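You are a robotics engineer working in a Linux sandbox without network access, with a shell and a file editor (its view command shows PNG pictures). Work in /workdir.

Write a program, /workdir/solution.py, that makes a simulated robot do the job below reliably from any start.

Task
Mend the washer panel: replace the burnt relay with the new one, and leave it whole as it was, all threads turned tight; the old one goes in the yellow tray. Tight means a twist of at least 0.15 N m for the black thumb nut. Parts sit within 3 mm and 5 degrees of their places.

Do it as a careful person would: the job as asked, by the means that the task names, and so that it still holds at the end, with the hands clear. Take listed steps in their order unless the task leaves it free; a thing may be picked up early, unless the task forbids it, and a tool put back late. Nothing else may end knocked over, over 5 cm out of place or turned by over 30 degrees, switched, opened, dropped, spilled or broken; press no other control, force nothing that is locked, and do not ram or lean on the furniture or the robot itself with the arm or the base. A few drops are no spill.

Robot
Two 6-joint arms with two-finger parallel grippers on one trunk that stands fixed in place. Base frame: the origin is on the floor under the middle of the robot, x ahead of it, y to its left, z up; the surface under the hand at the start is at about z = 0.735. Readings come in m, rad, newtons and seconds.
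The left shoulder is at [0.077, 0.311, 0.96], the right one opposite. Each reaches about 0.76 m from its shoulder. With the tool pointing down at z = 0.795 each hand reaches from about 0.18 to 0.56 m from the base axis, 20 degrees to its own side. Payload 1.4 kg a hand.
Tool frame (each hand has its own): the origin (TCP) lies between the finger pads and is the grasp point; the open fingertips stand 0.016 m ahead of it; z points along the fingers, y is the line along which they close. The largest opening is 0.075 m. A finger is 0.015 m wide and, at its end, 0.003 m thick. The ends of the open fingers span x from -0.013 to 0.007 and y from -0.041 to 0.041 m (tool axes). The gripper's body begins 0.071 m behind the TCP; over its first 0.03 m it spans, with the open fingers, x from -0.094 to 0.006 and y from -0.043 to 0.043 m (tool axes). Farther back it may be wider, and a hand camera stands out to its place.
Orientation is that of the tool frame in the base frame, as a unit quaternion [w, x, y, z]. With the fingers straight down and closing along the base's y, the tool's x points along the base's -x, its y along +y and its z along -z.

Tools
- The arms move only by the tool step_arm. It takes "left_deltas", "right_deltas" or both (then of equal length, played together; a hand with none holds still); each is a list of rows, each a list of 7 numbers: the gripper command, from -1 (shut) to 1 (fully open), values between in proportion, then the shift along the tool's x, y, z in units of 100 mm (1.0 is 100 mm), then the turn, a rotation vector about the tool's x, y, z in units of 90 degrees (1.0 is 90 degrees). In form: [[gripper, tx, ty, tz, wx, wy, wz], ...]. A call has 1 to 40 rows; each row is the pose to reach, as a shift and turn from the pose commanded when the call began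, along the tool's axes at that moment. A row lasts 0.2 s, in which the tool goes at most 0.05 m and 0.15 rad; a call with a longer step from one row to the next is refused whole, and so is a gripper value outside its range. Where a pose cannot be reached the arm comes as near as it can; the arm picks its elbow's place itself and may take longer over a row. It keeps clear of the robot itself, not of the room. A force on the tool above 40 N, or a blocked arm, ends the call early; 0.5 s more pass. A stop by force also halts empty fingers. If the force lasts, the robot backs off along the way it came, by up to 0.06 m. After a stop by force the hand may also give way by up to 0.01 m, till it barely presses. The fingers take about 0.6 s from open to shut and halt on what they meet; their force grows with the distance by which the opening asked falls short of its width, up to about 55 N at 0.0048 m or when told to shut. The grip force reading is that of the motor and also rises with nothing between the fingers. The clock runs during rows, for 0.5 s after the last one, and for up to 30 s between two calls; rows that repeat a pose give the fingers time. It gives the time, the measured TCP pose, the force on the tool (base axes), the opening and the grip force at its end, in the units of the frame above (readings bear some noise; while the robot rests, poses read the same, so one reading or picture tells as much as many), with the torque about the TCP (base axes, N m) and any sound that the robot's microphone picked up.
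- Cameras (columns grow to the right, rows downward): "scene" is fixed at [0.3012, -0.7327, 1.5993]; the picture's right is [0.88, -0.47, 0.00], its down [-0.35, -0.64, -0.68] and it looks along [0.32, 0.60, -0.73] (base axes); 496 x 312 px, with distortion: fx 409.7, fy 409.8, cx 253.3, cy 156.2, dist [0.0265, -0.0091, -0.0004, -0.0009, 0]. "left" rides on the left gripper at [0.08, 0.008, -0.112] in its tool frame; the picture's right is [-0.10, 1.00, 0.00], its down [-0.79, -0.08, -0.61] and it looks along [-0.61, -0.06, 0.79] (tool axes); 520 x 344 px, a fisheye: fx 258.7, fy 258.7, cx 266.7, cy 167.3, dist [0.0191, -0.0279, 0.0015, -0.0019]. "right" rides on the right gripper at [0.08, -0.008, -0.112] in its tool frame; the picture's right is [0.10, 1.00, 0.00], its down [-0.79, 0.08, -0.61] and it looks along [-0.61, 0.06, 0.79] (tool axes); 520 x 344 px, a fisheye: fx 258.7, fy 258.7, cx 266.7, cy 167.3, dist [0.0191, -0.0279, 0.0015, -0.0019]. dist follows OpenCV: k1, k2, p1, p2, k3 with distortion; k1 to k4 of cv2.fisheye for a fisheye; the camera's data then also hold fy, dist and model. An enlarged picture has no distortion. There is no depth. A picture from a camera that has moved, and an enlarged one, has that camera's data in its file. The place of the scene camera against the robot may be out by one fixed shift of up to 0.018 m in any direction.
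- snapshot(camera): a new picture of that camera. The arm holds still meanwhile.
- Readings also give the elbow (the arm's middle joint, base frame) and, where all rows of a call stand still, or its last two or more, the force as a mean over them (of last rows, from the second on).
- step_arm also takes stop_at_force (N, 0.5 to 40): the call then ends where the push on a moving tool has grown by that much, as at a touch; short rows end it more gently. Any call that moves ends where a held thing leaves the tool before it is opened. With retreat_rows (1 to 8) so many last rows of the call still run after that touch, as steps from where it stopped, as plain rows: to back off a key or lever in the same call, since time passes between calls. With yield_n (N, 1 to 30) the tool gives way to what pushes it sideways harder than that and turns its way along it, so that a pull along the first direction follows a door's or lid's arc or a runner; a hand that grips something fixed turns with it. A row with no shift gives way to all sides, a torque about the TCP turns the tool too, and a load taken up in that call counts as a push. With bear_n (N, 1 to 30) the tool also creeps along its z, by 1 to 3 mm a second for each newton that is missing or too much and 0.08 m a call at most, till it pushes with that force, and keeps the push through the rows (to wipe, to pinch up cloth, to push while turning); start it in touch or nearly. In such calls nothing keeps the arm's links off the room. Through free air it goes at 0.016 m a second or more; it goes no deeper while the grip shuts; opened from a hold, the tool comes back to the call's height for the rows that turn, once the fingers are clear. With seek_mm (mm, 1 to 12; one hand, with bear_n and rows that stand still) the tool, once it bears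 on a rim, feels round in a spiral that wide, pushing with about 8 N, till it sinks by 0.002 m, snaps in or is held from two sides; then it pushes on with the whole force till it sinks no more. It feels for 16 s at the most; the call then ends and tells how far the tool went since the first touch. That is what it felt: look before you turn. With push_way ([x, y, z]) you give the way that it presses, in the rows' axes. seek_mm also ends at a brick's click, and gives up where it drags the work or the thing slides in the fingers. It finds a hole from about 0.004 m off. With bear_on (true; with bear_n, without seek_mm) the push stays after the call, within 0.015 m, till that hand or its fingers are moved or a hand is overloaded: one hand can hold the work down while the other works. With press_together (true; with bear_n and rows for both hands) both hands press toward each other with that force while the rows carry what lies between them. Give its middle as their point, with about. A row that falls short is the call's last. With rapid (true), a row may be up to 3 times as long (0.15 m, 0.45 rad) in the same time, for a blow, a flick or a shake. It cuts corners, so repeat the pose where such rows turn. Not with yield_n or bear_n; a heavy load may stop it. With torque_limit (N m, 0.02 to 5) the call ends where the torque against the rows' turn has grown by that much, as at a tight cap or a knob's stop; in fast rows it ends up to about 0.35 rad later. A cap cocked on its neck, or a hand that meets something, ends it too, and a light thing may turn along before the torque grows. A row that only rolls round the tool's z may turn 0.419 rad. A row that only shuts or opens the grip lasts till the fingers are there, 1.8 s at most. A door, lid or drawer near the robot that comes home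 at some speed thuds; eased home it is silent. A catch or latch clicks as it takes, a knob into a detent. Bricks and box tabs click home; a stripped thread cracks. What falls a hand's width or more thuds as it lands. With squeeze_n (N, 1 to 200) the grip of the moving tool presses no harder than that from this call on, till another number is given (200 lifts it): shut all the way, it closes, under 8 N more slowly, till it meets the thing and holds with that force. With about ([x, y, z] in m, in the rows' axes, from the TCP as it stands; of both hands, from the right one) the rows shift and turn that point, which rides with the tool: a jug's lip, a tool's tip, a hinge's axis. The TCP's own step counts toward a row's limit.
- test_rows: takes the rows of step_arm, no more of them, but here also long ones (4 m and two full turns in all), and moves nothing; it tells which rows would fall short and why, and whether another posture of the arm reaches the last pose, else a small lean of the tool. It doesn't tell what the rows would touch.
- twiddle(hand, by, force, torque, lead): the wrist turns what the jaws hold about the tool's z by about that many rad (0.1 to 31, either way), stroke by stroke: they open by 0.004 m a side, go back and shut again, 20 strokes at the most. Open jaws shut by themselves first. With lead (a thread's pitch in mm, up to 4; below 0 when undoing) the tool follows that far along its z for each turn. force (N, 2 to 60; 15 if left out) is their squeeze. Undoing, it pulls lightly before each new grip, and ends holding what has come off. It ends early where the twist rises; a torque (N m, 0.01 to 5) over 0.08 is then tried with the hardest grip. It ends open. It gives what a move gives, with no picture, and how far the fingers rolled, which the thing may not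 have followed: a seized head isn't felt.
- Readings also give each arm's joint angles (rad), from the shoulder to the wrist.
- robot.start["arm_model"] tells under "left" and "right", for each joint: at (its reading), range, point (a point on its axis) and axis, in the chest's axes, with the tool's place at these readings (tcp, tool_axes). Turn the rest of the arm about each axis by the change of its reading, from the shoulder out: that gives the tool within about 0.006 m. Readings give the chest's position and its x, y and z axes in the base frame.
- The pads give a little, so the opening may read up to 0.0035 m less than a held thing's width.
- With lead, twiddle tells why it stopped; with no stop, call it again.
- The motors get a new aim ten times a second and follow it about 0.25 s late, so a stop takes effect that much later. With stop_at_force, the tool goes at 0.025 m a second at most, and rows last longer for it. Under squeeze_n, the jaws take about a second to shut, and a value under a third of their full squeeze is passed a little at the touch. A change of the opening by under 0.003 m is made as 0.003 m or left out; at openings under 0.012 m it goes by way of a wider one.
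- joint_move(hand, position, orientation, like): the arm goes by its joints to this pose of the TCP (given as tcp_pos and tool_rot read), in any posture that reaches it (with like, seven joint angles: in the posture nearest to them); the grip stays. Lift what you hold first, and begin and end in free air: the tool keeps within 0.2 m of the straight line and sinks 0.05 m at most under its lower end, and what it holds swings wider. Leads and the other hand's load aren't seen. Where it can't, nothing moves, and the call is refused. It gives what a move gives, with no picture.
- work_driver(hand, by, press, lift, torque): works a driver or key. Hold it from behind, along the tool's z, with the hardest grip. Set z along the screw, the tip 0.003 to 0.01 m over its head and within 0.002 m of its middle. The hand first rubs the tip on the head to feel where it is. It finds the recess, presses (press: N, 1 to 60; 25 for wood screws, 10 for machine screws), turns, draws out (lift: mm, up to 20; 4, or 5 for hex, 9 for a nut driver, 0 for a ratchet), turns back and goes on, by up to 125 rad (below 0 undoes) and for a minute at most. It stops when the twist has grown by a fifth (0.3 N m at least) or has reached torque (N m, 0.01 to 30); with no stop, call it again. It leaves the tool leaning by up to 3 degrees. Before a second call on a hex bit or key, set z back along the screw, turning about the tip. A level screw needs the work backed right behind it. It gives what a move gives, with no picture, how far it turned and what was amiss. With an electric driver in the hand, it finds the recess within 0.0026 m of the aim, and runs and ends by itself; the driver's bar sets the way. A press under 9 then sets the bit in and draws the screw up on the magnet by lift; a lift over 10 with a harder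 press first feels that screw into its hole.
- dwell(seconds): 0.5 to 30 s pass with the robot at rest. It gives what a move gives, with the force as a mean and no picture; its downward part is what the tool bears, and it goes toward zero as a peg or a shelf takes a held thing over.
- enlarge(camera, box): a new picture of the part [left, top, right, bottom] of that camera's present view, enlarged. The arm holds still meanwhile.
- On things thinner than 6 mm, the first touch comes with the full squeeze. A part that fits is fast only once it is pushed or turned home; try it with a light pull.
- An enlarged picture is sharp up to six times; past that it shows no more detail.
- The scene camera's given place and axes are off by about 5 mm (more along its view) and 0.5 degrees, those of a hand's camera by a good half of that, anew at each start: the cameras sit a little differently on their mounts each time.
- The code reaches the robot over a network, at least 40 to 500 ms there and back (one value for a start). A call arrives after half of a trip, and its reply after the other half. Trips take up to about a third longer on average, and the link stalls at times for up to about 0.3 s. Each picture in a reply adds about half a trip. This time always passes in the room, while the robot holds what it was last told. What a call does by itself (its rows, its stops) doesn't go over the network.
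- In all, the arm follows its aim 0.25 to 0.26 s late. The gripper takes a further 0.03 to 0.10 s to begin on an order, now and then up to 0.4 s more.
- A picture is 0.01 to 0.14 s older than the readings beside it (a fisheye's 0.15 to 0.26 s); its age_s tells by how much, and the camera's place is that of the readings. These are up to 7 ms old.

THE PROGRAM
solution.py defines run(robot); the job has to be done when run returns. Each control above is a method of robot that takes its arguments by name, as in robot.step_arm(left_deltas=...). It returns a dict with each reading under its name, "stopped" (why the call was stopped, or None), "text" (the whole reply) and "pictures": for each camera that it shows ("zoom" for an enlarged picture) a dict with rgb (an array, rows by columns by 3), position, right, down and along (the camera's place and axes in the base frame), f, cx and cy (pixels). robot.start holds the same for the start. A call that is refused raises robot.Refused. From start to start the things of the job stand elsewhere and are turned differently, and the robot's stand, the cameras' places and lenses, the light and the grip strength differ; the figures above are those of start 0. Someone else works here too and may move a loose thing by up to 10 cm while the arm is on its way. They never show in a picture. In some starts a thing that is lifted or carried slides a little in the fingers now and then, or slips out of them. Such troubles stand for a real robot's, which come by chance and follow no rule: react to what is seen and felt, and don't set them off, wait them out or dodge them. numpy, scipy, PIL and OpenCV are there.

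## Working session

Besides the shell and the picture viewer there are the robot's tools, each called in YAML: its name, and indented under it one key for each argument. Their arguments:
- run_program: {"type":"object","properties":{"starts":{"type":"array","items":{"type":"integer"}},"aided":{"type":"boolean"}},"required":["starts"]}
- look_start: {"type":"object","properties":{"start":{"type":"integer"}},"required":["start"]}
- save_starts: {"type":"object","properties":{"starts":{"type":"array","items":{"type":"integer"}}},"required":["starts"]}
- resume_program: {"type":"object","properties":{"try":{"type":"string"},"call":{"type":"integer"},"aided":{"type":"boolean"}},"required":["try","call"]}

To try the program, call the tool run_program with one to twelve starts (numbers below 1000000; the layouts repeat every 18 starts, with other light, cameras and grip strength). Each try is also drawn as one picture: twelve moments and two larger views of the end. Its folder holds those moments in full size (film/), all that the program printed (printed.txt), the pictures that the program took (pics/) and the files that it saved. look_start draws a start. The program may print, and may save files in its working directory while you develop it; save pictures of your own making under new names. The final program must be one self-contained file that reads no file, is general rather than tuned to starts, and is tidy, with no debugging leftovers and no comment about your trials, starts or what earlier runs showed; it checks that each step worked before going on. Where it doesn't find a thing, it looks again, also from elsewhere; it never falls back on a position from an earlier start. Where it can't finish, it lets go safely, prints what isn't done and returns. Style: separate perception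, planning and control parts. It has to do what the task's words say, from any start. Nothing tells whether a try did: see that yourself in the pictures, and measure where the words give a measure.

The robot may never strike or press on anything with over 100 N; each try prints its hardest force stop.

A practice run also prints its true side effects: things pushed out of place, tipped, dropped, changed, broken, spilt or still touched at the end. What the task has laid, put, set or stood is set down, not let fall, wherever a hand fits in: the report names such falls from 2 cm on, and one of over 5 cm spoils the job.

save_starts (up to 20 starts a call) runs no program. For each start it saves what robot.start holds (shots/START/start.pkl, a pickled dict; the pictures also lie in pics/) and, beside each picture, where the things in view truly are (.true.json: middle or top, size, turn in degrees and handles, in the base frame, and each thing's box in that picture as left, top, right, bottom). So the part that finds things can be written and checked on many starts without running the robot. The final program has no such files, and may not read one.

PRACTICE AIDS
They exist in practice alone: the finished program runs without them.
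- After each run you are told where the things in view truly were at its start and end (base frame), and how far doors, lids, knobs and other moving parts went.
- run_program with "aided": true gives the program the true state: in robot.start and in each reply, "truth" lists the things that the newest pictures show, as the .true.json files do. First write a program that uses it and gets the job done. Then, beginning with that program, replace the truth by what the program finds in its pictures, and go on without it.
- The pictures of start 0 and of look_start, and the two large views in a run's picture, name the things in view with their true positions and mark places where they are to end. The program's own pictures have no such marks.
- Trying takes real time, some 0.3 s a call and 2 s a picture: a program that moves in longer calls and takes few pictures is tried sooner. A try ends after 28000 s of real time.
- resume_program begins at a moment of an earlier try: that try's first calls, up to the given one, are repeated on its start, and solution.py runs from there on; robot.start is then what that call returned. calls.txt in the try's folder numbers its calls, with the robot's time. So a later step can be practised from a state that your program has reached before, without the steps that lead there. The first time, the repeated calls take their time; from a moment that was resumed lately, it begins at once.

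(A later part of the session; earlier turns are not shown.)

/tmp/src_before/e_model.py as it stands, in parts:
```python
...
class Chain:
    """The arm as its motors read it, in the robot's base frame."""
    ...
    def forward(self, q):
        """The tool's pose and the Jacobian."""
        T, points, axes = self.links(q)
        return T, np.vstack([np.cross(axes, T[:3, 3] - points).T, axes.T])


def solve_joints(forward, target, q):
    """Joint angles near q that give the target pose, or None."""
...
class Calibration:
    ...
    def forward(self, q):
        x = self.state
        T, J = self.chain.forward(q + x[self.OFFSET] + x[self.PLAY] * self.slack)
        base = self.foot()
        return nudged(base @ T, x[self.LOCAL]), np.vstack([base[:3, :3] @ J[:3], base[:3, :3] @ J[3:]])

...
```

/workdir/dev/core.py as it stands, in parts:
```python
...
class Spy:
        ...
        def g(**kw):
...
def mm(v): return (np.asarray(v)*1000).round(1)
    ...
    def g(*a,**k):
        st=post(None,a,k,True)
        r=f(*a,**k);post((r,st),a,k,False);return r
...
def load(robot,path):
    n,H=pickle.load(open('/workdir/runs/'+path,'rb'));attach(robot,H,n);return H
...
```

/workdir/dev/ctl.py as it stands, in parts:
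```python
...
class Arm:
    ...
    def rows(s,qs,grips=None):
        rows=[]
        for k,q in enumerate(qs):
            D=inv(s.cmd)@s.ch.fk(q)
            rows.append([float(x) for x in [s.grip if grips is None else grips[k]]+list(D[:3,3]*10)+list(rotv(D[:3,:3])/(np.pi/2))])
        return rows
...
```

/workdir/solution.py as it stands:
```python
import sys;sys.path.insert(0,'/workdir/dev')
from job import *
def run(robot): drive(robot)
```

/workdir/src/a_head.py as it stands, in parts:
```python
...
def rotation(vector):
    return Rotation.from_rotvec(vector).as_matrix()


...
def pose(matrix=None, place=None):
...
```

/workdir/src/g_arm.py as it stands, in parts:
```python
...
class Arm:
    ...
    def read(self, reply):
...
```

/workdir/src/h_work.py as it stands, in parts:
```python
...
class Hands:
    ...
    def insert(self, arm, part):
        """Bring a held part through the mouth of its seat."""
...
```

```bash
cd /workdir; grep -v "^  File\|^    [a-z~^]\|^ *[~^]" runs/033_start3/printed.txt | cut -c1-170
```

```text
###### 0 find the panel and the parts
  mount left True [-3.9 -2.7  1.9  0.5 -0.  -1.1]
  [4] look l n=356 s=0.94 [ -6.1 -16.7   0.4  58.2  -6.5  45.9]
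  mount right True [-1.7  2.   6.1  0.1 -0.  -1. ]
  [8] look r n=341 s=0.97 [ -8.9   1.3  -0.3   0.6 -25.1   9.6]
  [10] look r n=178 s=0.95 [ 0.  -0.8  2.8  6.2 -4.6 -3.4]
     spot tray True (array([  30.1, -211.9,    8.7]), 30) true ([29.0, -212.0, 9.0], -149.0, 0)
  [14] look l n=319 s=0.96 [-10.5  -0.4   1.   -2.2  -5.4  -0.3]
     spot new relay False  true ([-93.0, 241.0, -0.0], 157.0, 0)
  [20] look l n=225 s=0.98 [ 0.1 -1.8 -0.6 -1.6 -1.1  0.1]
     spot new relay True (array([-93.2, 241.5,   0.1]), 158) true ([-93.0, 241.0, -0.0], 157.0, 0)
###### result None
== checkpoint 1 call 21 t=38.8
###### 1 pull the knob off
  [25] look r n=697 s=0.97 [ 1.3 -2.1 -0.3 -0.9  3.8 -0.2]
     trim True 1 [ 1.2 -0.6  0.9] -> [ 0.3 -0.4  1. ] [ 1. -3.  1.]
  [30] look l n=396 s=0.90 [ 1.8  2.  -1.2  4.2  3.8 -1.1]
     trim True 2 [-1.9 -2.4 -5.3] -> [-0.1 -0.4  0.5] [-4. -3.  6.]
 [34] hold_down   o 0.0
 [35] close knob True o 0.0309 [  0.2 -66.5  45. ] ([1.0, -66.0, 45.0], 0.0, 0)
   [41] step_arm: None {'heard': 'pop'}
 [42] pull  True o 0.0309
 [51] let_go knob  o 0.0471 [-128.7  -62.1    0. ] ([-129.0, -64.0, 0.0], 0.0, 0)
###### result True
== checkpoint 2 call 51 t=102.8
###### 2 undo the right nut
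  [54] look r n=272 s=0.46 LOST
     refit housing n=76 s=0.62 [-0.8 -0.3 -0.   0.  -0.  -3. ] at [-0.8 -0.3 -0. ]
     refit fascia n=484 s=0.72 [-0.7 -1.2  0.  -0.  -0.   8.4] at [-0.7 -1.2 21. ]
     trim True 1 [ 0.8 -1.3  1.5] -> [-0.6 -0.7  1.5] [3. 2. 1.]
 [72] spin right nut  o 0.0416 [  -1.2 -122.3   45. ] ([-1.0, -122.0, 51.0], -159.0, 0)
  [75] look r n=500 s=0.82 [ 1.7 -0.1 -0.8  8.2 10.   2.7]
     offset right nut [  0.2   0.5   8.1 -20.9   2.8   0.1] s=0.82 ([-1.0, -122.0, 51.0], -159.0, 0)
  [78] look r n=637 s=0.83 [-1.3 -1.1  0.2  0.2  9.6  4.3]
     trim True 2 [ 1.4  0.6 -0.2] -> [ 0.8  0.7 -0.4] [ 2. -4.  3.]
 [82] close right nut True o 0.0239 [  -0.1 -123.2   51. ] ([-1.0, -122.0, 51.0], -159.0, 0)
 [83] lift_out right nut True o 0.0239 [  -0.1 -122.8   68.1] ([-1.0, -122.0, 68.0], -159.0, 0)
 [88] let_go right nut  o 0.0399 [-129.2 -153.3    0. ] ([-130.0, -153.0, 0.0], -159.0, 0)
###### result True
== checkpoint 3 call 88 t=239.1
###### 3 undo the left nut
  [92] look l n=547 s=0.86 [ 1.6  0.8 -0.7  4.4 -0.8 -2.2]
     trim True 2 [ 2.1 -1.2  2. ] -> [ 0.3 -0.8  1.3] [ 3.  3. -0.]
 [111] spin left nut  o 0.0424 [ -0.5 121.2  45. ] ([0.0, 122.0, 51.0], -147.0, 0)
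  [114] look l n=491 s=0.72 [ 1.8  0.9 -2.9  3.9 11.5  0.3]
     offset left nut [  0.5   0.1   6.2 -12.8  -2.9   0. ] s=0.89 ([0.0, 122.0, 51.0], -147.0, 0)
  [117] look l n=736 s=0.83 [-0.4  0.6  0.5 -2.1  9.7  2.7]
     refit housing n=145 s=0.82 [ 0.3 -1.   0.   0.   0.  -0.5] at [-0.  -1.7 -0. ]
     trim True 2 [ 0.9 -1.3  0.6] -> [-0.4 -0.3  0.7] [ 4.  1. -2.]
 [121] close left nut True o 0.0237 [  0.2 121.2  51. ] ([-1.0, 122.0, 51.0], -149.0, 0)
 [122] lift_out left nut True o 0.0237 [ -2.6 122.5  60.7] ([-2.0, 122.0, 62.0], -149.0, 1)
 [127] let_go left nut  o 0.0396 [-127.7  151.3    0. ] ([-128.0, 151.0, 0.0], -149.0, 0)
###### result True
== checkpoint 4 call 127 t=379.4
###### 4 lift the fascia off
  [130] look r n=190 s=0.89 [ 0.8  0.6 -0.4 -2.8 -0.1  1.3]
     refit housing n=9 s=0.38 [0. 0. 0. 0. 0. 0.] at [-0.  -1.7 -0. ]
 [132] close fascia True o 0.0578 [ 0.5 -0.8 21. ] ([-1.0, -1.0, 21.0], 0.0, 0)
 [133] lift_out fascia True o 0.0578 [-1.2 -1.3 38.9] ([-2.0, -2.0, 38.0], 0.0, 1)
 [138] let_go fascia  o 0.0737 [-205.9    1.4    0. ] ([-207.0, -1.0, 0.0], 0.0, 0)
###### result True
== checkpoint 5 call 138 t=412.0
###### 5 lift the hood off
  [142] look l n=625 s=0.55 [-0.  -1.2 -1.6 -0.1  2.6 -0.4]
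     trim False 4 [-0.5 -1.1 -2. ] -> [-1.1 -1.5 -0.1] [-2. -0. -2.]
 [148] close hood True o 0.0328 [-0.1 81.5 17. ] ([-1.0, 81.0, 18.0], 0.0, 0)
 [149] lift_out hood True o 0.0328 [ 0.4 81.7 31.6] ([0.0, 81.0, 34.0], 0.0, 0)
 [154] let_go hood  o 0.0488 [-127.6   86.5    0. ] ([-127.0, 88.0, -0.0], 0.0, 0)
###### result True
== checkpoint 6 call 154 t=452.8
###### 6 pull the burnt relay out
  [157] look l n=1062 s=0.87 [-0.2 -2.6  0.2 -5.   1.6  1.6]
     trim True 2 [ 3.4 -2.   3. ] -> [0.2 0.3 1.4] [1. 2. 4.]
  [163] look r n=520 s=0.90 [-0.3 -0.8 -1.1 -2.4  1.   2.2]
     trim True 2 [-1.7  0.6 -9.3] -> [-0.3 -0.5  0.6] [ 1. -2. -5.]
Traceback (most recent call last):
core.Trouble: the right hand cannot reach [0.013 0.009 0.173]
```

```bash
cd /workdir; cat dev/logs.py; cat > /tmp/c.py <<'E'
import sys;sys.path.insert(0,'/workdir/dev')
from core import *
run,a,b=sys.argv[1],int(sys.argv[2]),int(sys.argv[3]);name=sys.argv[4] if len(sys.argv)>4 else None
L=pickle.load(open(f'/workdir/runs/{run}/log.pkl','rb'))
for e in L:
    if a<=e['n']<=b and e['kind']=='step_arm':
        r=e['r'];k=[x for x in e['kw'] if x.endswith('deltas')][0];s=k.split('_')[0];rows=np.array(e['kw'][k])
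        T=[t for t in r.get('truth',[]) if t['name']==name]
        print(e['n'],s[0],len(rows),'last',(rows[-1,1:4]*100).round().astype(int),'t',round(r['time_s'],1),'tcp',mm(r[s+'_tcp_pos']).round().astype(int),'q',np.array(r[s+'_joint angles'])[JOINTS].round(2),'F',np.array(r[s+'_ft_force']).round().astype(int),'o',r[s+'_opening'],(r['stopped'] or '')[:20],r.get('heard',''),*[(mm(t['centre']).astype(int).tolist(),t['tilt']) for t in T])
E
python3 /tmp/c.py 033_start1 25 45 'control panel housing'; python3 /tmp/c.py 033_start3 160 170
```

```text
from core import *
def replay(run,ck=None,start=None):
    L=pickle.load(open(f'/workdir/runs/{run}/log.pkl','rb'))
    n,arms,_=pickle.load(open(f'/workdir/runs/{ck}','rb'))
    out={s:[] for s in arms}
    for e in L:
        if e['kind']!='step_arm': continue
        for s,a in arms.items():
            rows=e['kw'].get(s+'_deltas')
            a.read(e['r'])
            if rows is None: continue
            o=a.chain.forward(a.command)[0]
            for r in rows:
                r=np.array(r);a.command=solve_joints(a.chain.forward,o@pose(rotation(r[4:]*np.pi/2),r[1:4]/10),a.command)
            if e['r']['stopped']: a.command=a.q.copy()
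            T,J=a.chain.forward(a.q)
            out[s].append(dict(n=e['n'],q=a.q,qc=a.command,tau=-J.T@np.r_[e['r'][s+'_ft_force'],a.torque],r=e['r'],rows=rows))
    return out,arms
def shots(run):
    L=pickle.load(open(f'/workdir/runs/{run}/log.pkl','rb'))
    return [dict(e,pic=Picture(e['r']['pictures']['zoom']),board=e['mount']@inverse(e['tool'])) for e in L if e['kind']=='enlarge' and 'mount' in e]
25 l 5 last [-1  1  2] t 60.8 tcp [532 110 800] q [0.23 0.9  1.33 0.55 1.23 0.6 ] F [1 1 0] o 0.0   ([530, 85, 768], 0)
26 l 8 last [ 3  8 15] t 63.0 tcp [530 109 794] q [0.23 0.91 1.34 0.53 1.22 0.6 ] F [0 0 4] o 0.0   ([530, 85, 768], 0)
27 l 12 last [20 94 65] t 66.1 tcp [529 112 785] q [0.23 0.92 1.34 0.52 1.24 0.6 ] F [-7  4 31] o 0.0   ([530, 85, 768], 0)
28 r 1 last [0 0 0] t 67.7 tcp [519  36 812] q [0.64 1.   1.06 0.56 1.63 0.13] F [-2 -2  0] o 0.031   ([531, 85, 768], 0)
29 r 2 last [-35   3 -19] t 68.7 tcp [520  35 814] q [0.64 1.   1.05 0.57 1.63 0.13] F [ 4  2 -4] o 0.031   ([531, 85, 768], 0)
30 r 2 last [-24   2 -12] t 69.7 tcp [521  35 816] q [0.64 0.99 1.05 0.57 1.64 0.13] F [ 2  1 -8] o 0.031   ([531, 85, 768], 0)
31 r 2 last [-19   2  -9] t 71.3 tcp [520  34 813] q [0.64 1.   1.05 0.57 1.63 0.13] F [0 0 1] o 0.031 stopped in row 2 (ri  ([531, 85, 768], 0)
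32 r 4 last [-91   9 -58] t 73.2 tcp [520  34 813] q [0.64 1.   1.06 0.57 1.63 0.13] F [ 0  0 -2] o 0.031 stopped in row 4 (ri  ([531, 85, 768], 0)
33 r 4 last [-102   10  -67] t 75.2 tcp [521  34 816] q [0.64 1.   1.04 0.58 1.63 0.13] F [ 2  2 -4] o 0.031 stopped in row 4 (ri  ([531, 85, 770], 1)
34 r 5 last [-110   11  -73] t 77.3 tcp [526  35 828] q [0.64 0.98 1.04 0.56 1.64 0.12] F [ 0  1 -4] o 0.031 stopped in row 5 (ri  ([535, 85, 778], 5)
35 r 12 last [13  5 10] t 80.3 tcp [529  40 838] q [0.64 0.96 1.05 0.55 1.64 0.12] F [1 0 2] o 0.031  pop ([531, 84, 773], 2)
36 l 7 last [ -30  -77 -106] t 82.4 tcp [552 100 916] q [0.15 0.78 1.23 0.61 0.92 0.63] F [-2  0 -4] o 0.0   ([531, 84, 773], 2)
37 l 10 last [ -29  -80 -110] t 85.0 tcp [ 562  134 1064] q [0.02 0.72 0.94 0.81 0.58 0.68] F [ 1  0 -1] o 0.0   ([531, 84, 773], 2)
38 l 12 last [ -42  -47 -153] t 87.1 tcp [ 558  229 1181] q [-0.2   0.88  0.41  1.03  0.18  0.74] F [-3 -2 -2] o 0.0   ([531, 84, 773], 2)
39 r 2 last [-21  -1 -16] t 88.1 tcp [528  39 838] q [0.64 0.96 1.05 0.56 1.65 0.12] F [1 0 0] o 0.031   ([531, 84, 773], 2)
40 r 1 last [0 0 0] t 89.1 tcp [529  39 838] q [0.64 0.96 1.05 0.56 1.65 0.12] F [4 3 0] o 0.0472   ([531, 84, 773], 2)
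41 r 9 last [-20  -1 -29] t 91.6 tcp [529  38 865] q [0.64 0.93 0.98 0.64 1.65 0.12] F [-2  0 -3] o 0.0472   ([531, 84, 773], 2)
42 l 36 last [ 208  229 -143] t 92.7 tcp [ 562  256 1207] q [-0.26  0.92  0.32  0.86  0.08  0.97] F [-8  0 -1] o 0.0   ([531, 84, 773], 2)
43 r 6 last [19  1 15] t 94.5 tcp [522  36 852] q [0.64 1.11 0.66 0.94 1.62 0.13] F [-7 -5 -2] o 0.05   ([531, 84, 773], 2)
160 l 5 last [0 0 0] t 464.6 tcp [526  63 780] q [0.45 1.07 0.99 0.81 1.65 0.5 ] F [ 0  0 -1] o 0.0387  
161 r 23 last [-211  280  126] t 470.2 tcp [537 -64 830] q [0.34 1.05 0.88 0.92 1.33 0.56] F [0 0 1] o 0.0  
162 r 12 last [12 29 38] t 473.2 tcp [537 -23 806] q [0.41 1.16 0.78 0.9  1.35 0.64] F [-11  -6   0] o 0.0  
164 r 5 last [ 1 -1  1] t 475.3 tcp [536 -21 802] q [0.42 1.16 0.77 0.9  1.34 0.63] F [-12  -4   0] o 0.0  
165 r 5 last [ 1 -1  3] t 477.1 tcp [535 -22 796] q [0.42 1.18 0.77 0.9  1.34 0.63] F [-4 -2  0] o 0.0  
166 r 8 last [ 2 -5 12] t 479.4 tcp [533 -22 790] q [0.41 1.17 0.81 0.86 1.34 0.64] F [8 3 4] o 0.0  
167 r 12 last [ 10 -78  95] t 482.4 tcp [532 -25 780] q [0.41 1.19 0.81 0.86 1.35 0.64] F [-14  -7  31] o 0.0  
168 r 5 last [ -15   53 -106] t 484.6 tcp [545  -7 904] q [0.38 1.22 0.32 1.22 1.16 0.64] F [-3  0  0] o 0.0  
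```

View /workdir/runs/033_start1/film.png

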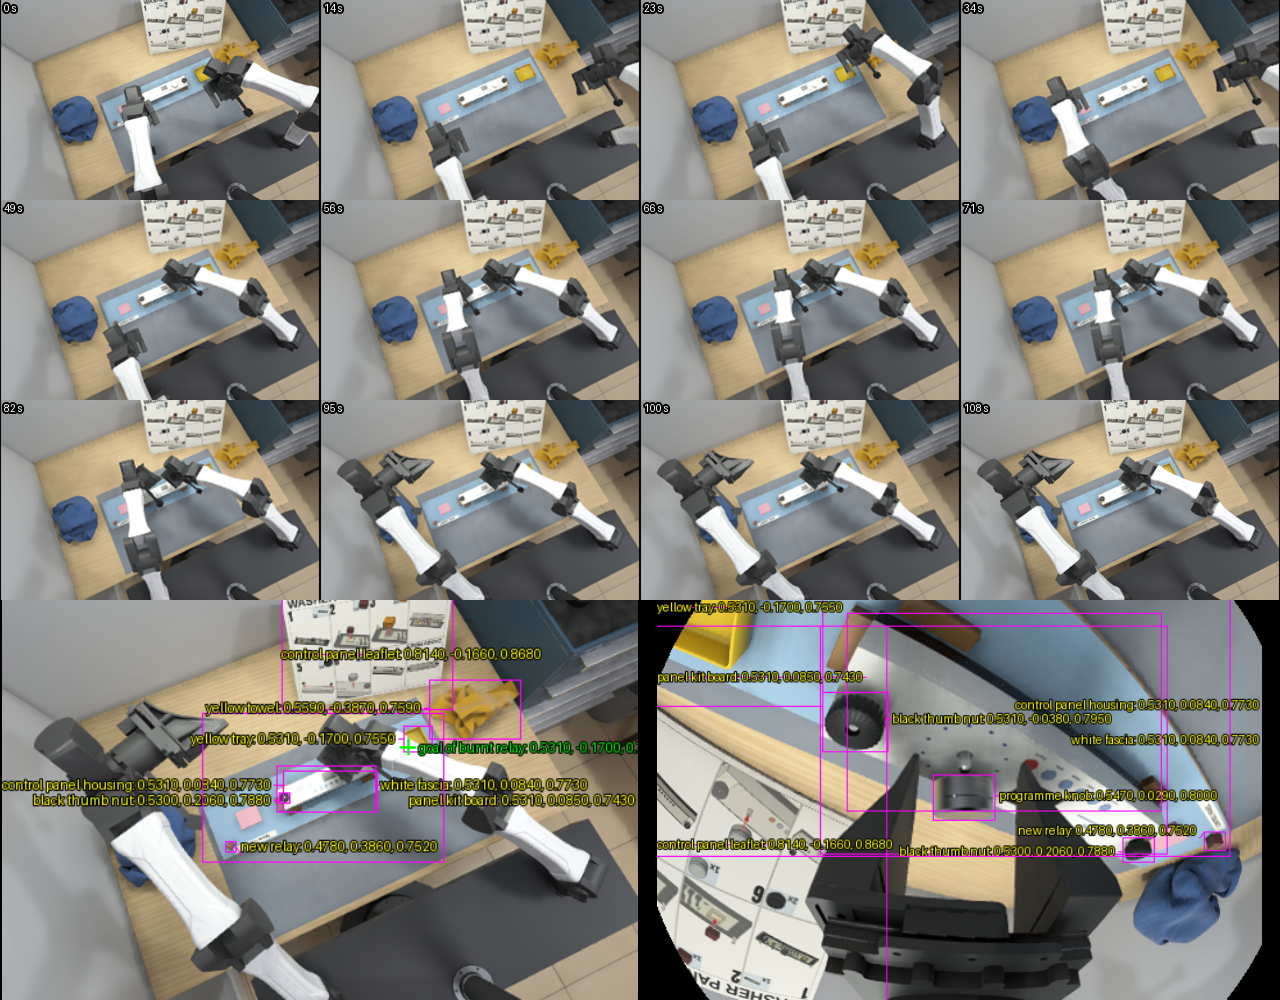

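```bash
cd /workdir; cat > dev/logs.py <<'E'
from core import *
def replay(run,ck=None):
    """per step_arm call: command (all rows) and measured joints"""
    L=pickle.load(open(f'/workdir/runs/{run}/log.pkl','rb'))
    n,H=pickle.load(open(f'/workdir/runs/{ck or run+"/ck_1.pkl"}','rb'));arms={'left':H.left,'right':H.right};out=[]
    for e in L:
        if e['kind']!='step_arm' or e['n']<=n: continue
        for s,a in arms.items():
            rows=e['kw'].get(s+'_deltas');q0=a.q
            a.read(e['r'])
            if rows is not None:
                o=a.chain.forward(a.command)[0];C=[];c0=a.command
                for r in rows:
                    r=np.array(r);q=solve_joints(a.chain.forward,o@pose(rotation(r[4:]*np.pi/2),r[1:4]/10),a.command)
                    a.command=a.command if q is None else q;C.append(a.command)
                out.append(dict(n=e['n'],arm=a,side=s,q0=q0,c0=c0,q=a.q,C=np.array(C),r=e['r'],rows=rows,F=a.force))
            if e['r']['stopped']: a.command=a.q.copy()
    return out
E
python3 - <<'E'
import sys;sys.path.insert(0,'/workdir/dev')
from logs import *
for run,ck in (('033_start1',None),('033_start3',None),('033_start5',None),('033_start12',None),('031_start9',None)):
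    print(run)
    for d in replay(run,ck):
        a=d['arm'];g=gap(a.chain.forward(d['C'][-1])[0],a.chain.forward(d['q0'] if d['r']['stopped'] else d['q'])[0])
        if np.linalg.norm(g[:3])>0.065 and not(run=='033_start1' and d['n']>35):
            print(d['n'],d['side'][0],len(d['rows']),'gap',mm(g).round().astype(int),round(np.linalg.norm(g[:3]),3),round(np.linalg.norm(g[3:]),2),'lag',mm(d['C'][-1]-d['q']).round().astype(int),'F',d['F'].round().astype(int),(d['r']['stopped'] or '')[:17])
E
```

```text
033_start1
27 l 12 gap [ -25   45 -104  260   66   34] 0.116 0.27 lag [  0 169  60 -99 238 -34] F [-7  4 31] 
31 r 2 gap [  32   26   74  131 -179    2] 0.085 0.22 lag [  3 -88 -48 -93   5   0] F [0 0 1] stopped in row 2 
32 r 4 gap [  40   31   96  162 -228    0] 0.108 0.28 lag [   3 -106  -60 -114    6    0] F [ 0  0 -2] stopped in row 4 
33 r 4 gap [  44   34  109  183 -256   -1] 0.122 0.31 lag [   3 -118  -58 -137    6    1] F [ 2  2 -4] stopped in row 4 
34 r 5 gap [  47   36  119  203 -281   -2] 0.133 0.35 lag [   4 -113  -66 -137   -4   16] F [ 0  1 -4] stopped in row 5 
033_start3
34 l 12 gap [ -20   46 -114  264   40   46] 0.124 0.27 lag [  4 171  64 -90 232 -32] F [-4  4 29] 
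39 r 2 gap [  31   15   66   76 -168    4] 0.074 0.18 lag [  2 -97 -48 -39   0  -2] F [ -2  -1 -14] 
40 r 2 gap [  34   16   74   86 -189    2] 0.083 0.21 lag [   1 -108  -57  -42    1   -2] F [  5   3 -16] 
167 r 12 gap [  -4  -38 -113 -206  -24  -33] 0.12 0.21 lag [   0  171   78 -186  200  -17] F [-14  -7  31] 
168 r 5 gap [ -12  -18 -125 -200   28  -34] 0.127 0.2 lag [  28  -29  487 -355  184    1] F [-3  0  0] 
033_start5
33 l 12 gap [ -45   40 -110  178  163   14] 0.125 0.24 lag [  2 171  66  -6  69  -5] F [-11   8  27] 
38 r 2 gap [  32   12   64   61 -176    3] 0.073 0.19 lag [   1 -103  -44  -40    1   -3] F [ -2   0 -15] 
171 r 12 gap [  -5  -29 -121 -166   -9   -1] 0.125 0.17 lag [   4  199   66 -212  150  -28] F [7 2 6] stopped in row 12
233 l 2 gap [-43  21 -52  82 180  -7] 0.071 0.2 lag [  1  85  36  75 -27   0] F [ 6 -4 12] 
234 l 2 gap [-54  27 -63 102 219  -8] 0.088 0.24 lag [  2 102  52  86 -31   0] F [-4  2 13] 
235 l 2 gap [-66  32 -74 121 263  -7] 0.104 0.29 lag [  3 123  60 104 -38   2] F [ 0  0 17] 
236 l 2 gap [-76  38 -83 137 302  -6] 0.118 0.33 lag [  2 143  65 120 -46   2] F [ 0 -1 20] 
237 l 2 gap [-63  41 -90 134 248   7] 0.117 0.28 lag [ -8 148  79  55 -17   2] F [-6  2 24] 
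033_start12
26 l 12 gap [  33   33 -107  237 -190   40] 0.117 0.31 lag [   2  157   41 -267  294  -33] F [-8  6 29] 
31 r 2 gap [  31   19   55   83 -151    2] 0.065 0.17 lag [  4 -81 -50 -41  -1   2] F [  1   1 -14] 
161 r 12 gap [  -7  -60 -102 -280   -9  -52] 0.118 0.28 lag [ -16  167   65 -115  256  -34] F [-5  0 31] 
166 l 2 gap [  33  -17   57  -84 -150    3] 0.068 0.17 lag [ -2 -82 -50 -39   1   0] F [  4  -2 -14] 
167 l 2 gap [  35  -19   56  -87 -157    2] 0.069 0.18 lag [ -1 -77 -54 -49   2   1] F [ 0  1 -6] 
239 l 2 gap [-41  24 -52  89 165   0] 0.071 0.19 lag [-3 96 46 45 -5 -2] F [ 2 -1 14] 
240 l 2 gap [-49  28 -60 104 191   0] 0.082 0.22 lag [ -2 111  54  53  -4   0] F [-3  3 18] 
241 l 2 gap [-57  32 -66 119 219   0] 0.093 0.25 lag [ -1 126  60  63  -5   0] F [-3  1 20] 
453 r 2 gap [-41 -21 -52 -91 166   5] 0.07 0.19 lag [ 2 96 52 41  2 -2] F [-4 -1 15] 
454 r 2 gap [ -49  -26  -59 -107  195    3] 0.081 0.22 lag [  2 110  60  52   3  -2] F [ 2  0 19] 
031_start9
28 l 12 gap [  32   34 -108  236 -187   36] 0.118 0.3 lag [   0  154   48 -271  290  -33] F [-15   8  30] 
33 r 2 gap [  32   17   56   81 -156    3] 0.067 0.18 lag [  1 -83 -50 -42  -1  -2] F [ -1  -1 -14] 
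```

```bash
cd /workdir; python3 - <<'E'
import pickle,glob
for f in sorted(glob.glob('runs/*/log.pkl')):
    try: L=pickle.load(open(f,'rb'))
    except Exception as ex: print(f,ex);continue
    for e in L:
        if isinstance(e,dict) and e.get('r',{}).get('stopped'): print(f[5:16],e['n'],e['r']['stopped'][:120])
E
grep -h -i "blocked" runs/0[0-2]*/printed.txt | cut -c1-200 | head -20
```

```text
014_start9/ 41 stopped in row 4 (left hand): the arm was blocked (hand on something outside); the commanded pose is now the measured on
015_start9/ 37 stopped in row 32 (left hand): the arm was blocked (hand on something outside); the commanded pose is now the measured o
015_start9/ 43 stopped in row 26 (left hand): the arm was blocked (hand on something outside); the commanded pose is now the measured o
015_start9/ 49 stopped in row 28 (left hand): the arm was blocked (hand on something outside); the commanded pose is now the measured o
015_start9/ 66 stopped in row 1 (left hand): the arm was blocked (hand on something outside); the commanded pose is now the measured on
015_start9/ 74 stopped in row 18 (left hand): the arm was blocked (hand on something outside); the commanded pose is now the measured o
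033_start1/ 31 stopped in row 2 (right hand): the arm was blocked; the commanded pose is now the measured one
033_start1/ 32 stopped in row 4 (right hand): the arm was blocked; the commanded pose is now the measured one
033_start1/ 33 stopped in row 4 (right hand): the arm was blocked; the commanded pose is now the measured one
033_start1/ 34 stopped in row 5 (right hand): the arm was blocked (hand on something outside); the commanded pose is now the measured o
033_start5/ 171 stopped in row 12 (right hand): the arm was blocked (hand on something outside); the commanded pose is now the measured 
   [41] step_arm: stopped in row 4 (left hand): the arm was blocked (hand on something outside); the commanded pose is now the measured one {'stops so far': 1, 'stopped in row 4 (left hand)': 'the arm
   STOPPED stopped in row 4 (left hand): the arm was blocked (hand on something outside); the commanded pose is now the measured one
   [37] step_arm: stopped in row 32 (left hand): the arm was blocked (hand on something outside); the commanded pose is now the measured one {}
   [43] step_arm: stopped in row 26 (left hand): the arm was blocked (hand on something outside); the commanded pose is now the measured one {}
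   [49] step_arm: stopped in row 28 (left hand): the arm was blocked (hand on something outside); the commanded pose is now the measured one {}
   [66] step_arm: stopped in row 1 (left hand): the arm was blocked (hand on something outside); the commanded pose is now the measured one {}
   [74] step_arm: stopped in row 18 (left hand): the arm was blocked (hand on something outside); the commanded pose is now the measured one {}
```

```bash
cd /workdir; python3 - <<'E'
import sys;sys.path.insert(0,'/workdir/dev')
from core import *
S=pickle.load(open('shots/9/start.pkl','rb'));ch=Chain(S,'left')
print(ch.limits.T)
L=pickle.load(open('runs/015_start9/log.pkl','rb'));cmd=None;qprev=None
for e in L:
    if e['kind']!='step_arm': continue
    r=e['r'];q=np.array(r['left_joint angles'])[JOINTS];rows=e['kw'].get('left_deltas')
    if cmd is not None and rows:
        o=ch.forward(cmd)[0];C=[]
        for x in rows:
            x=np.array(x);c=solve_joints(ch.forward,o@pose(rotation(x[4:]*np.pi/2),x[1:4]/10),cmd);cmd=cmd if c is None else c;C.append(cmd)
        k=int(r['stopped'].split()[3])-1 if r['stopped'] else -1
        g=gap(ch.forward(C[k])[0],ch.forward(q)[0])
        if np.linalg.norm(g[:3])>0.06: print(e['n'],len(rows),k+1,'gap',mm(g).round().astype(int),round(np.linalg.norm(g[:3]),3),round(np.linalg.norm(g[3:]),2),'lag',mm(C[k]-q).round().astype(int),'F',np.round(r['left_ft_force']),'q',q.round(2),{a:b for a,b in e['kw'].items() if 'delt' not in a})
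    if r['stopped']: cmd=q
E
sed -n 1,60p runs/015_start9/solution.py; cat runs/033_start1/calls.txt | sed -n 27,36p | cut -c1-300
```

```text
[[-2.5831 -1.5359  0.0349 -1.5359  0.0349 -2.0595]
 [ 3.0194  2.0595  3.0543  1.5359  3.1067  2.0595]]
43 34 26 gap [-148   89 -107  335  551   -3] 0.203 0.64 lag [  2 186 125 334   5  -3] F [0. 0. 7.] q [0.54 0.66 1.78 0.08 1.52 0.11] {}
49 34 28 gap [ -54   74 -130  426  124  -54] 0.159 0.45 lag [  4 193  90 -15 365 -50] F [2. 0. 6.] q [0.31 1.   1.19 0.81 1.09 0.98] {}
57 1 0 gap [-19  27 -57 170  56  -7] 0.066 0.18 lag [  2  76  40  -2 142 -19] F [-3.  1. 17.] q [0.32 1.01 1.18 0.82 1.11 0.98] {}
58 1 0 gap [-22  31 -64 194  63 -10] 0.075 0.2 lag [  2  87  46  -3 162 -22] F [-4.  1. 18.] q [0.32 1.01 1.18 0.82 1.12 0.98] {}
59 1 0 gap [-26  36 -71 216  71 -13] 0.084 0.23 lag [  2  96  53  -3 181 -24] F [-5.  2. 22.] q [0.32 1.01 1.18 0.82 1.12 0.98] {}
60 1 0 gap [-29  40 -78 240  77 -16] 0.093 0.25 lag [  2 105  61  -6 202 -27] F [-6.  1. 21.] q [0.32 1.02 1.17 0.82 1.12 0.98] {}
61 1 0 gap [-33  44 -85 263  84 -21] 0.102 0.28 lag [  2 114  72 -11 221 -30] F [-5.  2. 24.] q [0.32 1.02 1.17 0.82 1.12 0.98] {}
62 1 0 gap [-35  49 -91 286  88 -24] 0.109 0.3 lag [  1 123  74 -11 241 -34] F [-1.  1. 26.] q [0.33 1.02 1.17 0.82 1.12 0.98] {}
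63 1 0 gap [-39  54 -97 308  96 -27] 0.117 0.32 lag [  1 133  80 -12 260 -34] F [-2.  1. 27.] q [0.33 1.02 1.17 0.82 1.12 0.98] {}
64 1 0 gap [ -43   58 -102  331  102  -34] 0.125 0.35 lag [  2 141  86 -12 280 -37] F [-0. -0. 28.] q [0.32 1.03 1.17 0.82 1.12 0.98] {}
65 1 0 gap [ -46   62 -106  353  103  -40] 0.131 0.37 lag [  2 145  92 -13 301 -40] F [ 4. -1. 30.] q [0.32 1.03 1.17 0.82 1.12 0.98] {}
66 1 1 gap [ -53   70 -125  398  126  -46] 0.153 0.42 lag [  4 178 103 -18 336 -45] F [-0.  1.  5.] q [0.32 1.01 1.17 0.83 1.11 0.98] {}
80 3 0 gap [ -8  11 -66  69  30  -1] 0.068 0.08 lag [  1 118  26 -90  55  -8] F [ 2. -1.  6.] q [0.33 1.   1.18 0.79 1.12 0.98] {}
81 20 0 gap [ -8  12 -60 186 -43 -16] 0.062 0.19 lag [ 34  57  57 -95 191  -6] F [-10.  11.  29.] q [0.3  1.06 1.14 0.8  0.99 0.98] {'bear_n': 30, 'bear_on': True, 'push_way': [-0.2502544116707004, 0.31025617694488156, 0.9171225840131175]}
82 20 0 gap [ -8  12 -60 205 -58 -20] 0.062 0.21 lag [  40   43   71 -104  214   -6] F [-10.  12.  32.] q [0.29 1.08 1.13 0.81 0.96 0.98] {'bear_n': 30, 'bear_on': True, 'push_way': [-0.2502544116707004, 0.31025617694488156, 0.9171225840131175]}
83 20 0 gap [ -9  12 -61 212 -60 -20] 0.062 0.22 lag [  41   40   76 -106  221   -6] F [-10.  11.  31.] q [0.29 1.08 1.13 0.81 0.96 0.98] {'bear_n': 30, 'bear_on': True, 'push_way': [-0.2502544116707004, 0.31025617694488156, 0.9171225840131175]}
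import sys;sys.path.insert(0,'/workdir/dev')
from core import *
import re
def run(robot):
  spy,arms,sc=restore(robot,'/workdir/runs/009_start9/ck_knob.pkl')
  try:
    a=arms['right'];b=arms['left']
    a.glide(shifted(a.tool,[0,0,0.05]));a.glide(shifted(a.tool,[-0.05,-0.12,0.03]))
    b.set_width(0)
    S=np.array([0.008,0.05,0.045])
    for yaw,lean,tw,step in((-30,10,-32,1),(-30,35,-32,1),(30,25,-90,1),(30,25,-90,0),(-30,10,-32,-1),(30,25,-90,-1)):
        T=aimed(S,yaw*DEG,lean*DEG,tw*DEG)
        b.swing(b.joints_for(shifted(T,[0,0,0.03])));sc.look(b,halves=(150,))
        b.glide(shifted(T,[0,0,0.003]))
        q0=b.q.copy();b.play([q0+b.bearing(q0,-UP*6,TIP)]*3);q0=b.q.copy()
        def rep(F,tag):
            d=b.bearing(q0,-UP*F,TIP);g=gap(b.chain.forward(q0+d)[0],b.chain.forward(q0)[0])
            print(tag,(yaw,lean,tw),'F',F,'dq',d.round(3),'pos',np.linalg.norm(g[:3]).round(3),'rot',np.linalg.norm(g[3:]).round(3),'force',b.force)
        if step==1:
            Fs=np.arange(7,41,1)
            ok=b.play([q0+b.bearing(q0,-UP*F,TIP) for F in Fs])
            rep(40 if ok else Fs[int(re.search(r'row (\d+)',b.reply['stopped'])[1])-1],'ramp')
        elif step==0:
            for F in range(10,41,2):
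                if not b.play([q0+b.bearing(q0,-UP*F,TIP)]): break
            rep(F,'steps')
        else:
            for k in range(3):
                w=(b.chain.forward(b.command)[0][:3,:3].T@-UP).tolist()
                r=spy.step_arm(left_deltas=[[-1,0,0,0,0,0,0]]*20,bear_n=30,bear_on=True,push_way=w);b.read(r)
                print('bear',b.force,(carry(b.tool,TIP)*1000).round(1),r['text'][-260:] if k==0 else '')
            b.read(spy.dwell(seconds=2));print('dwell',b.force)
            Tj=shifted(b.chain.forward(b.q)[0],[0,0,0.04]);
            r=spy.joint_move(hand='left',position=Tj[:3,3].tolist(),orientation=np.roll(Rotation.from_matrix(Tj[:3,:3]).as_quat(),1).tolist());b.read(r)
            b.command=solve_joints(b.chain.forward,Tj,b.q)
            continue
        b.glide(shifted(T,[0,0,0.03]))
  finally: save(spy)
27 66.1 s step_arm
28 67.7 s step_arm
29 68.7 s step_arm
30 69.7 s step_arm
31 71.3 s step_arm
32 73.2 s step_arm
33 75.2 s step_arm
34 77.3 s step_arm
35 80.3 s step_arm
36 82.4 s step_arm
```

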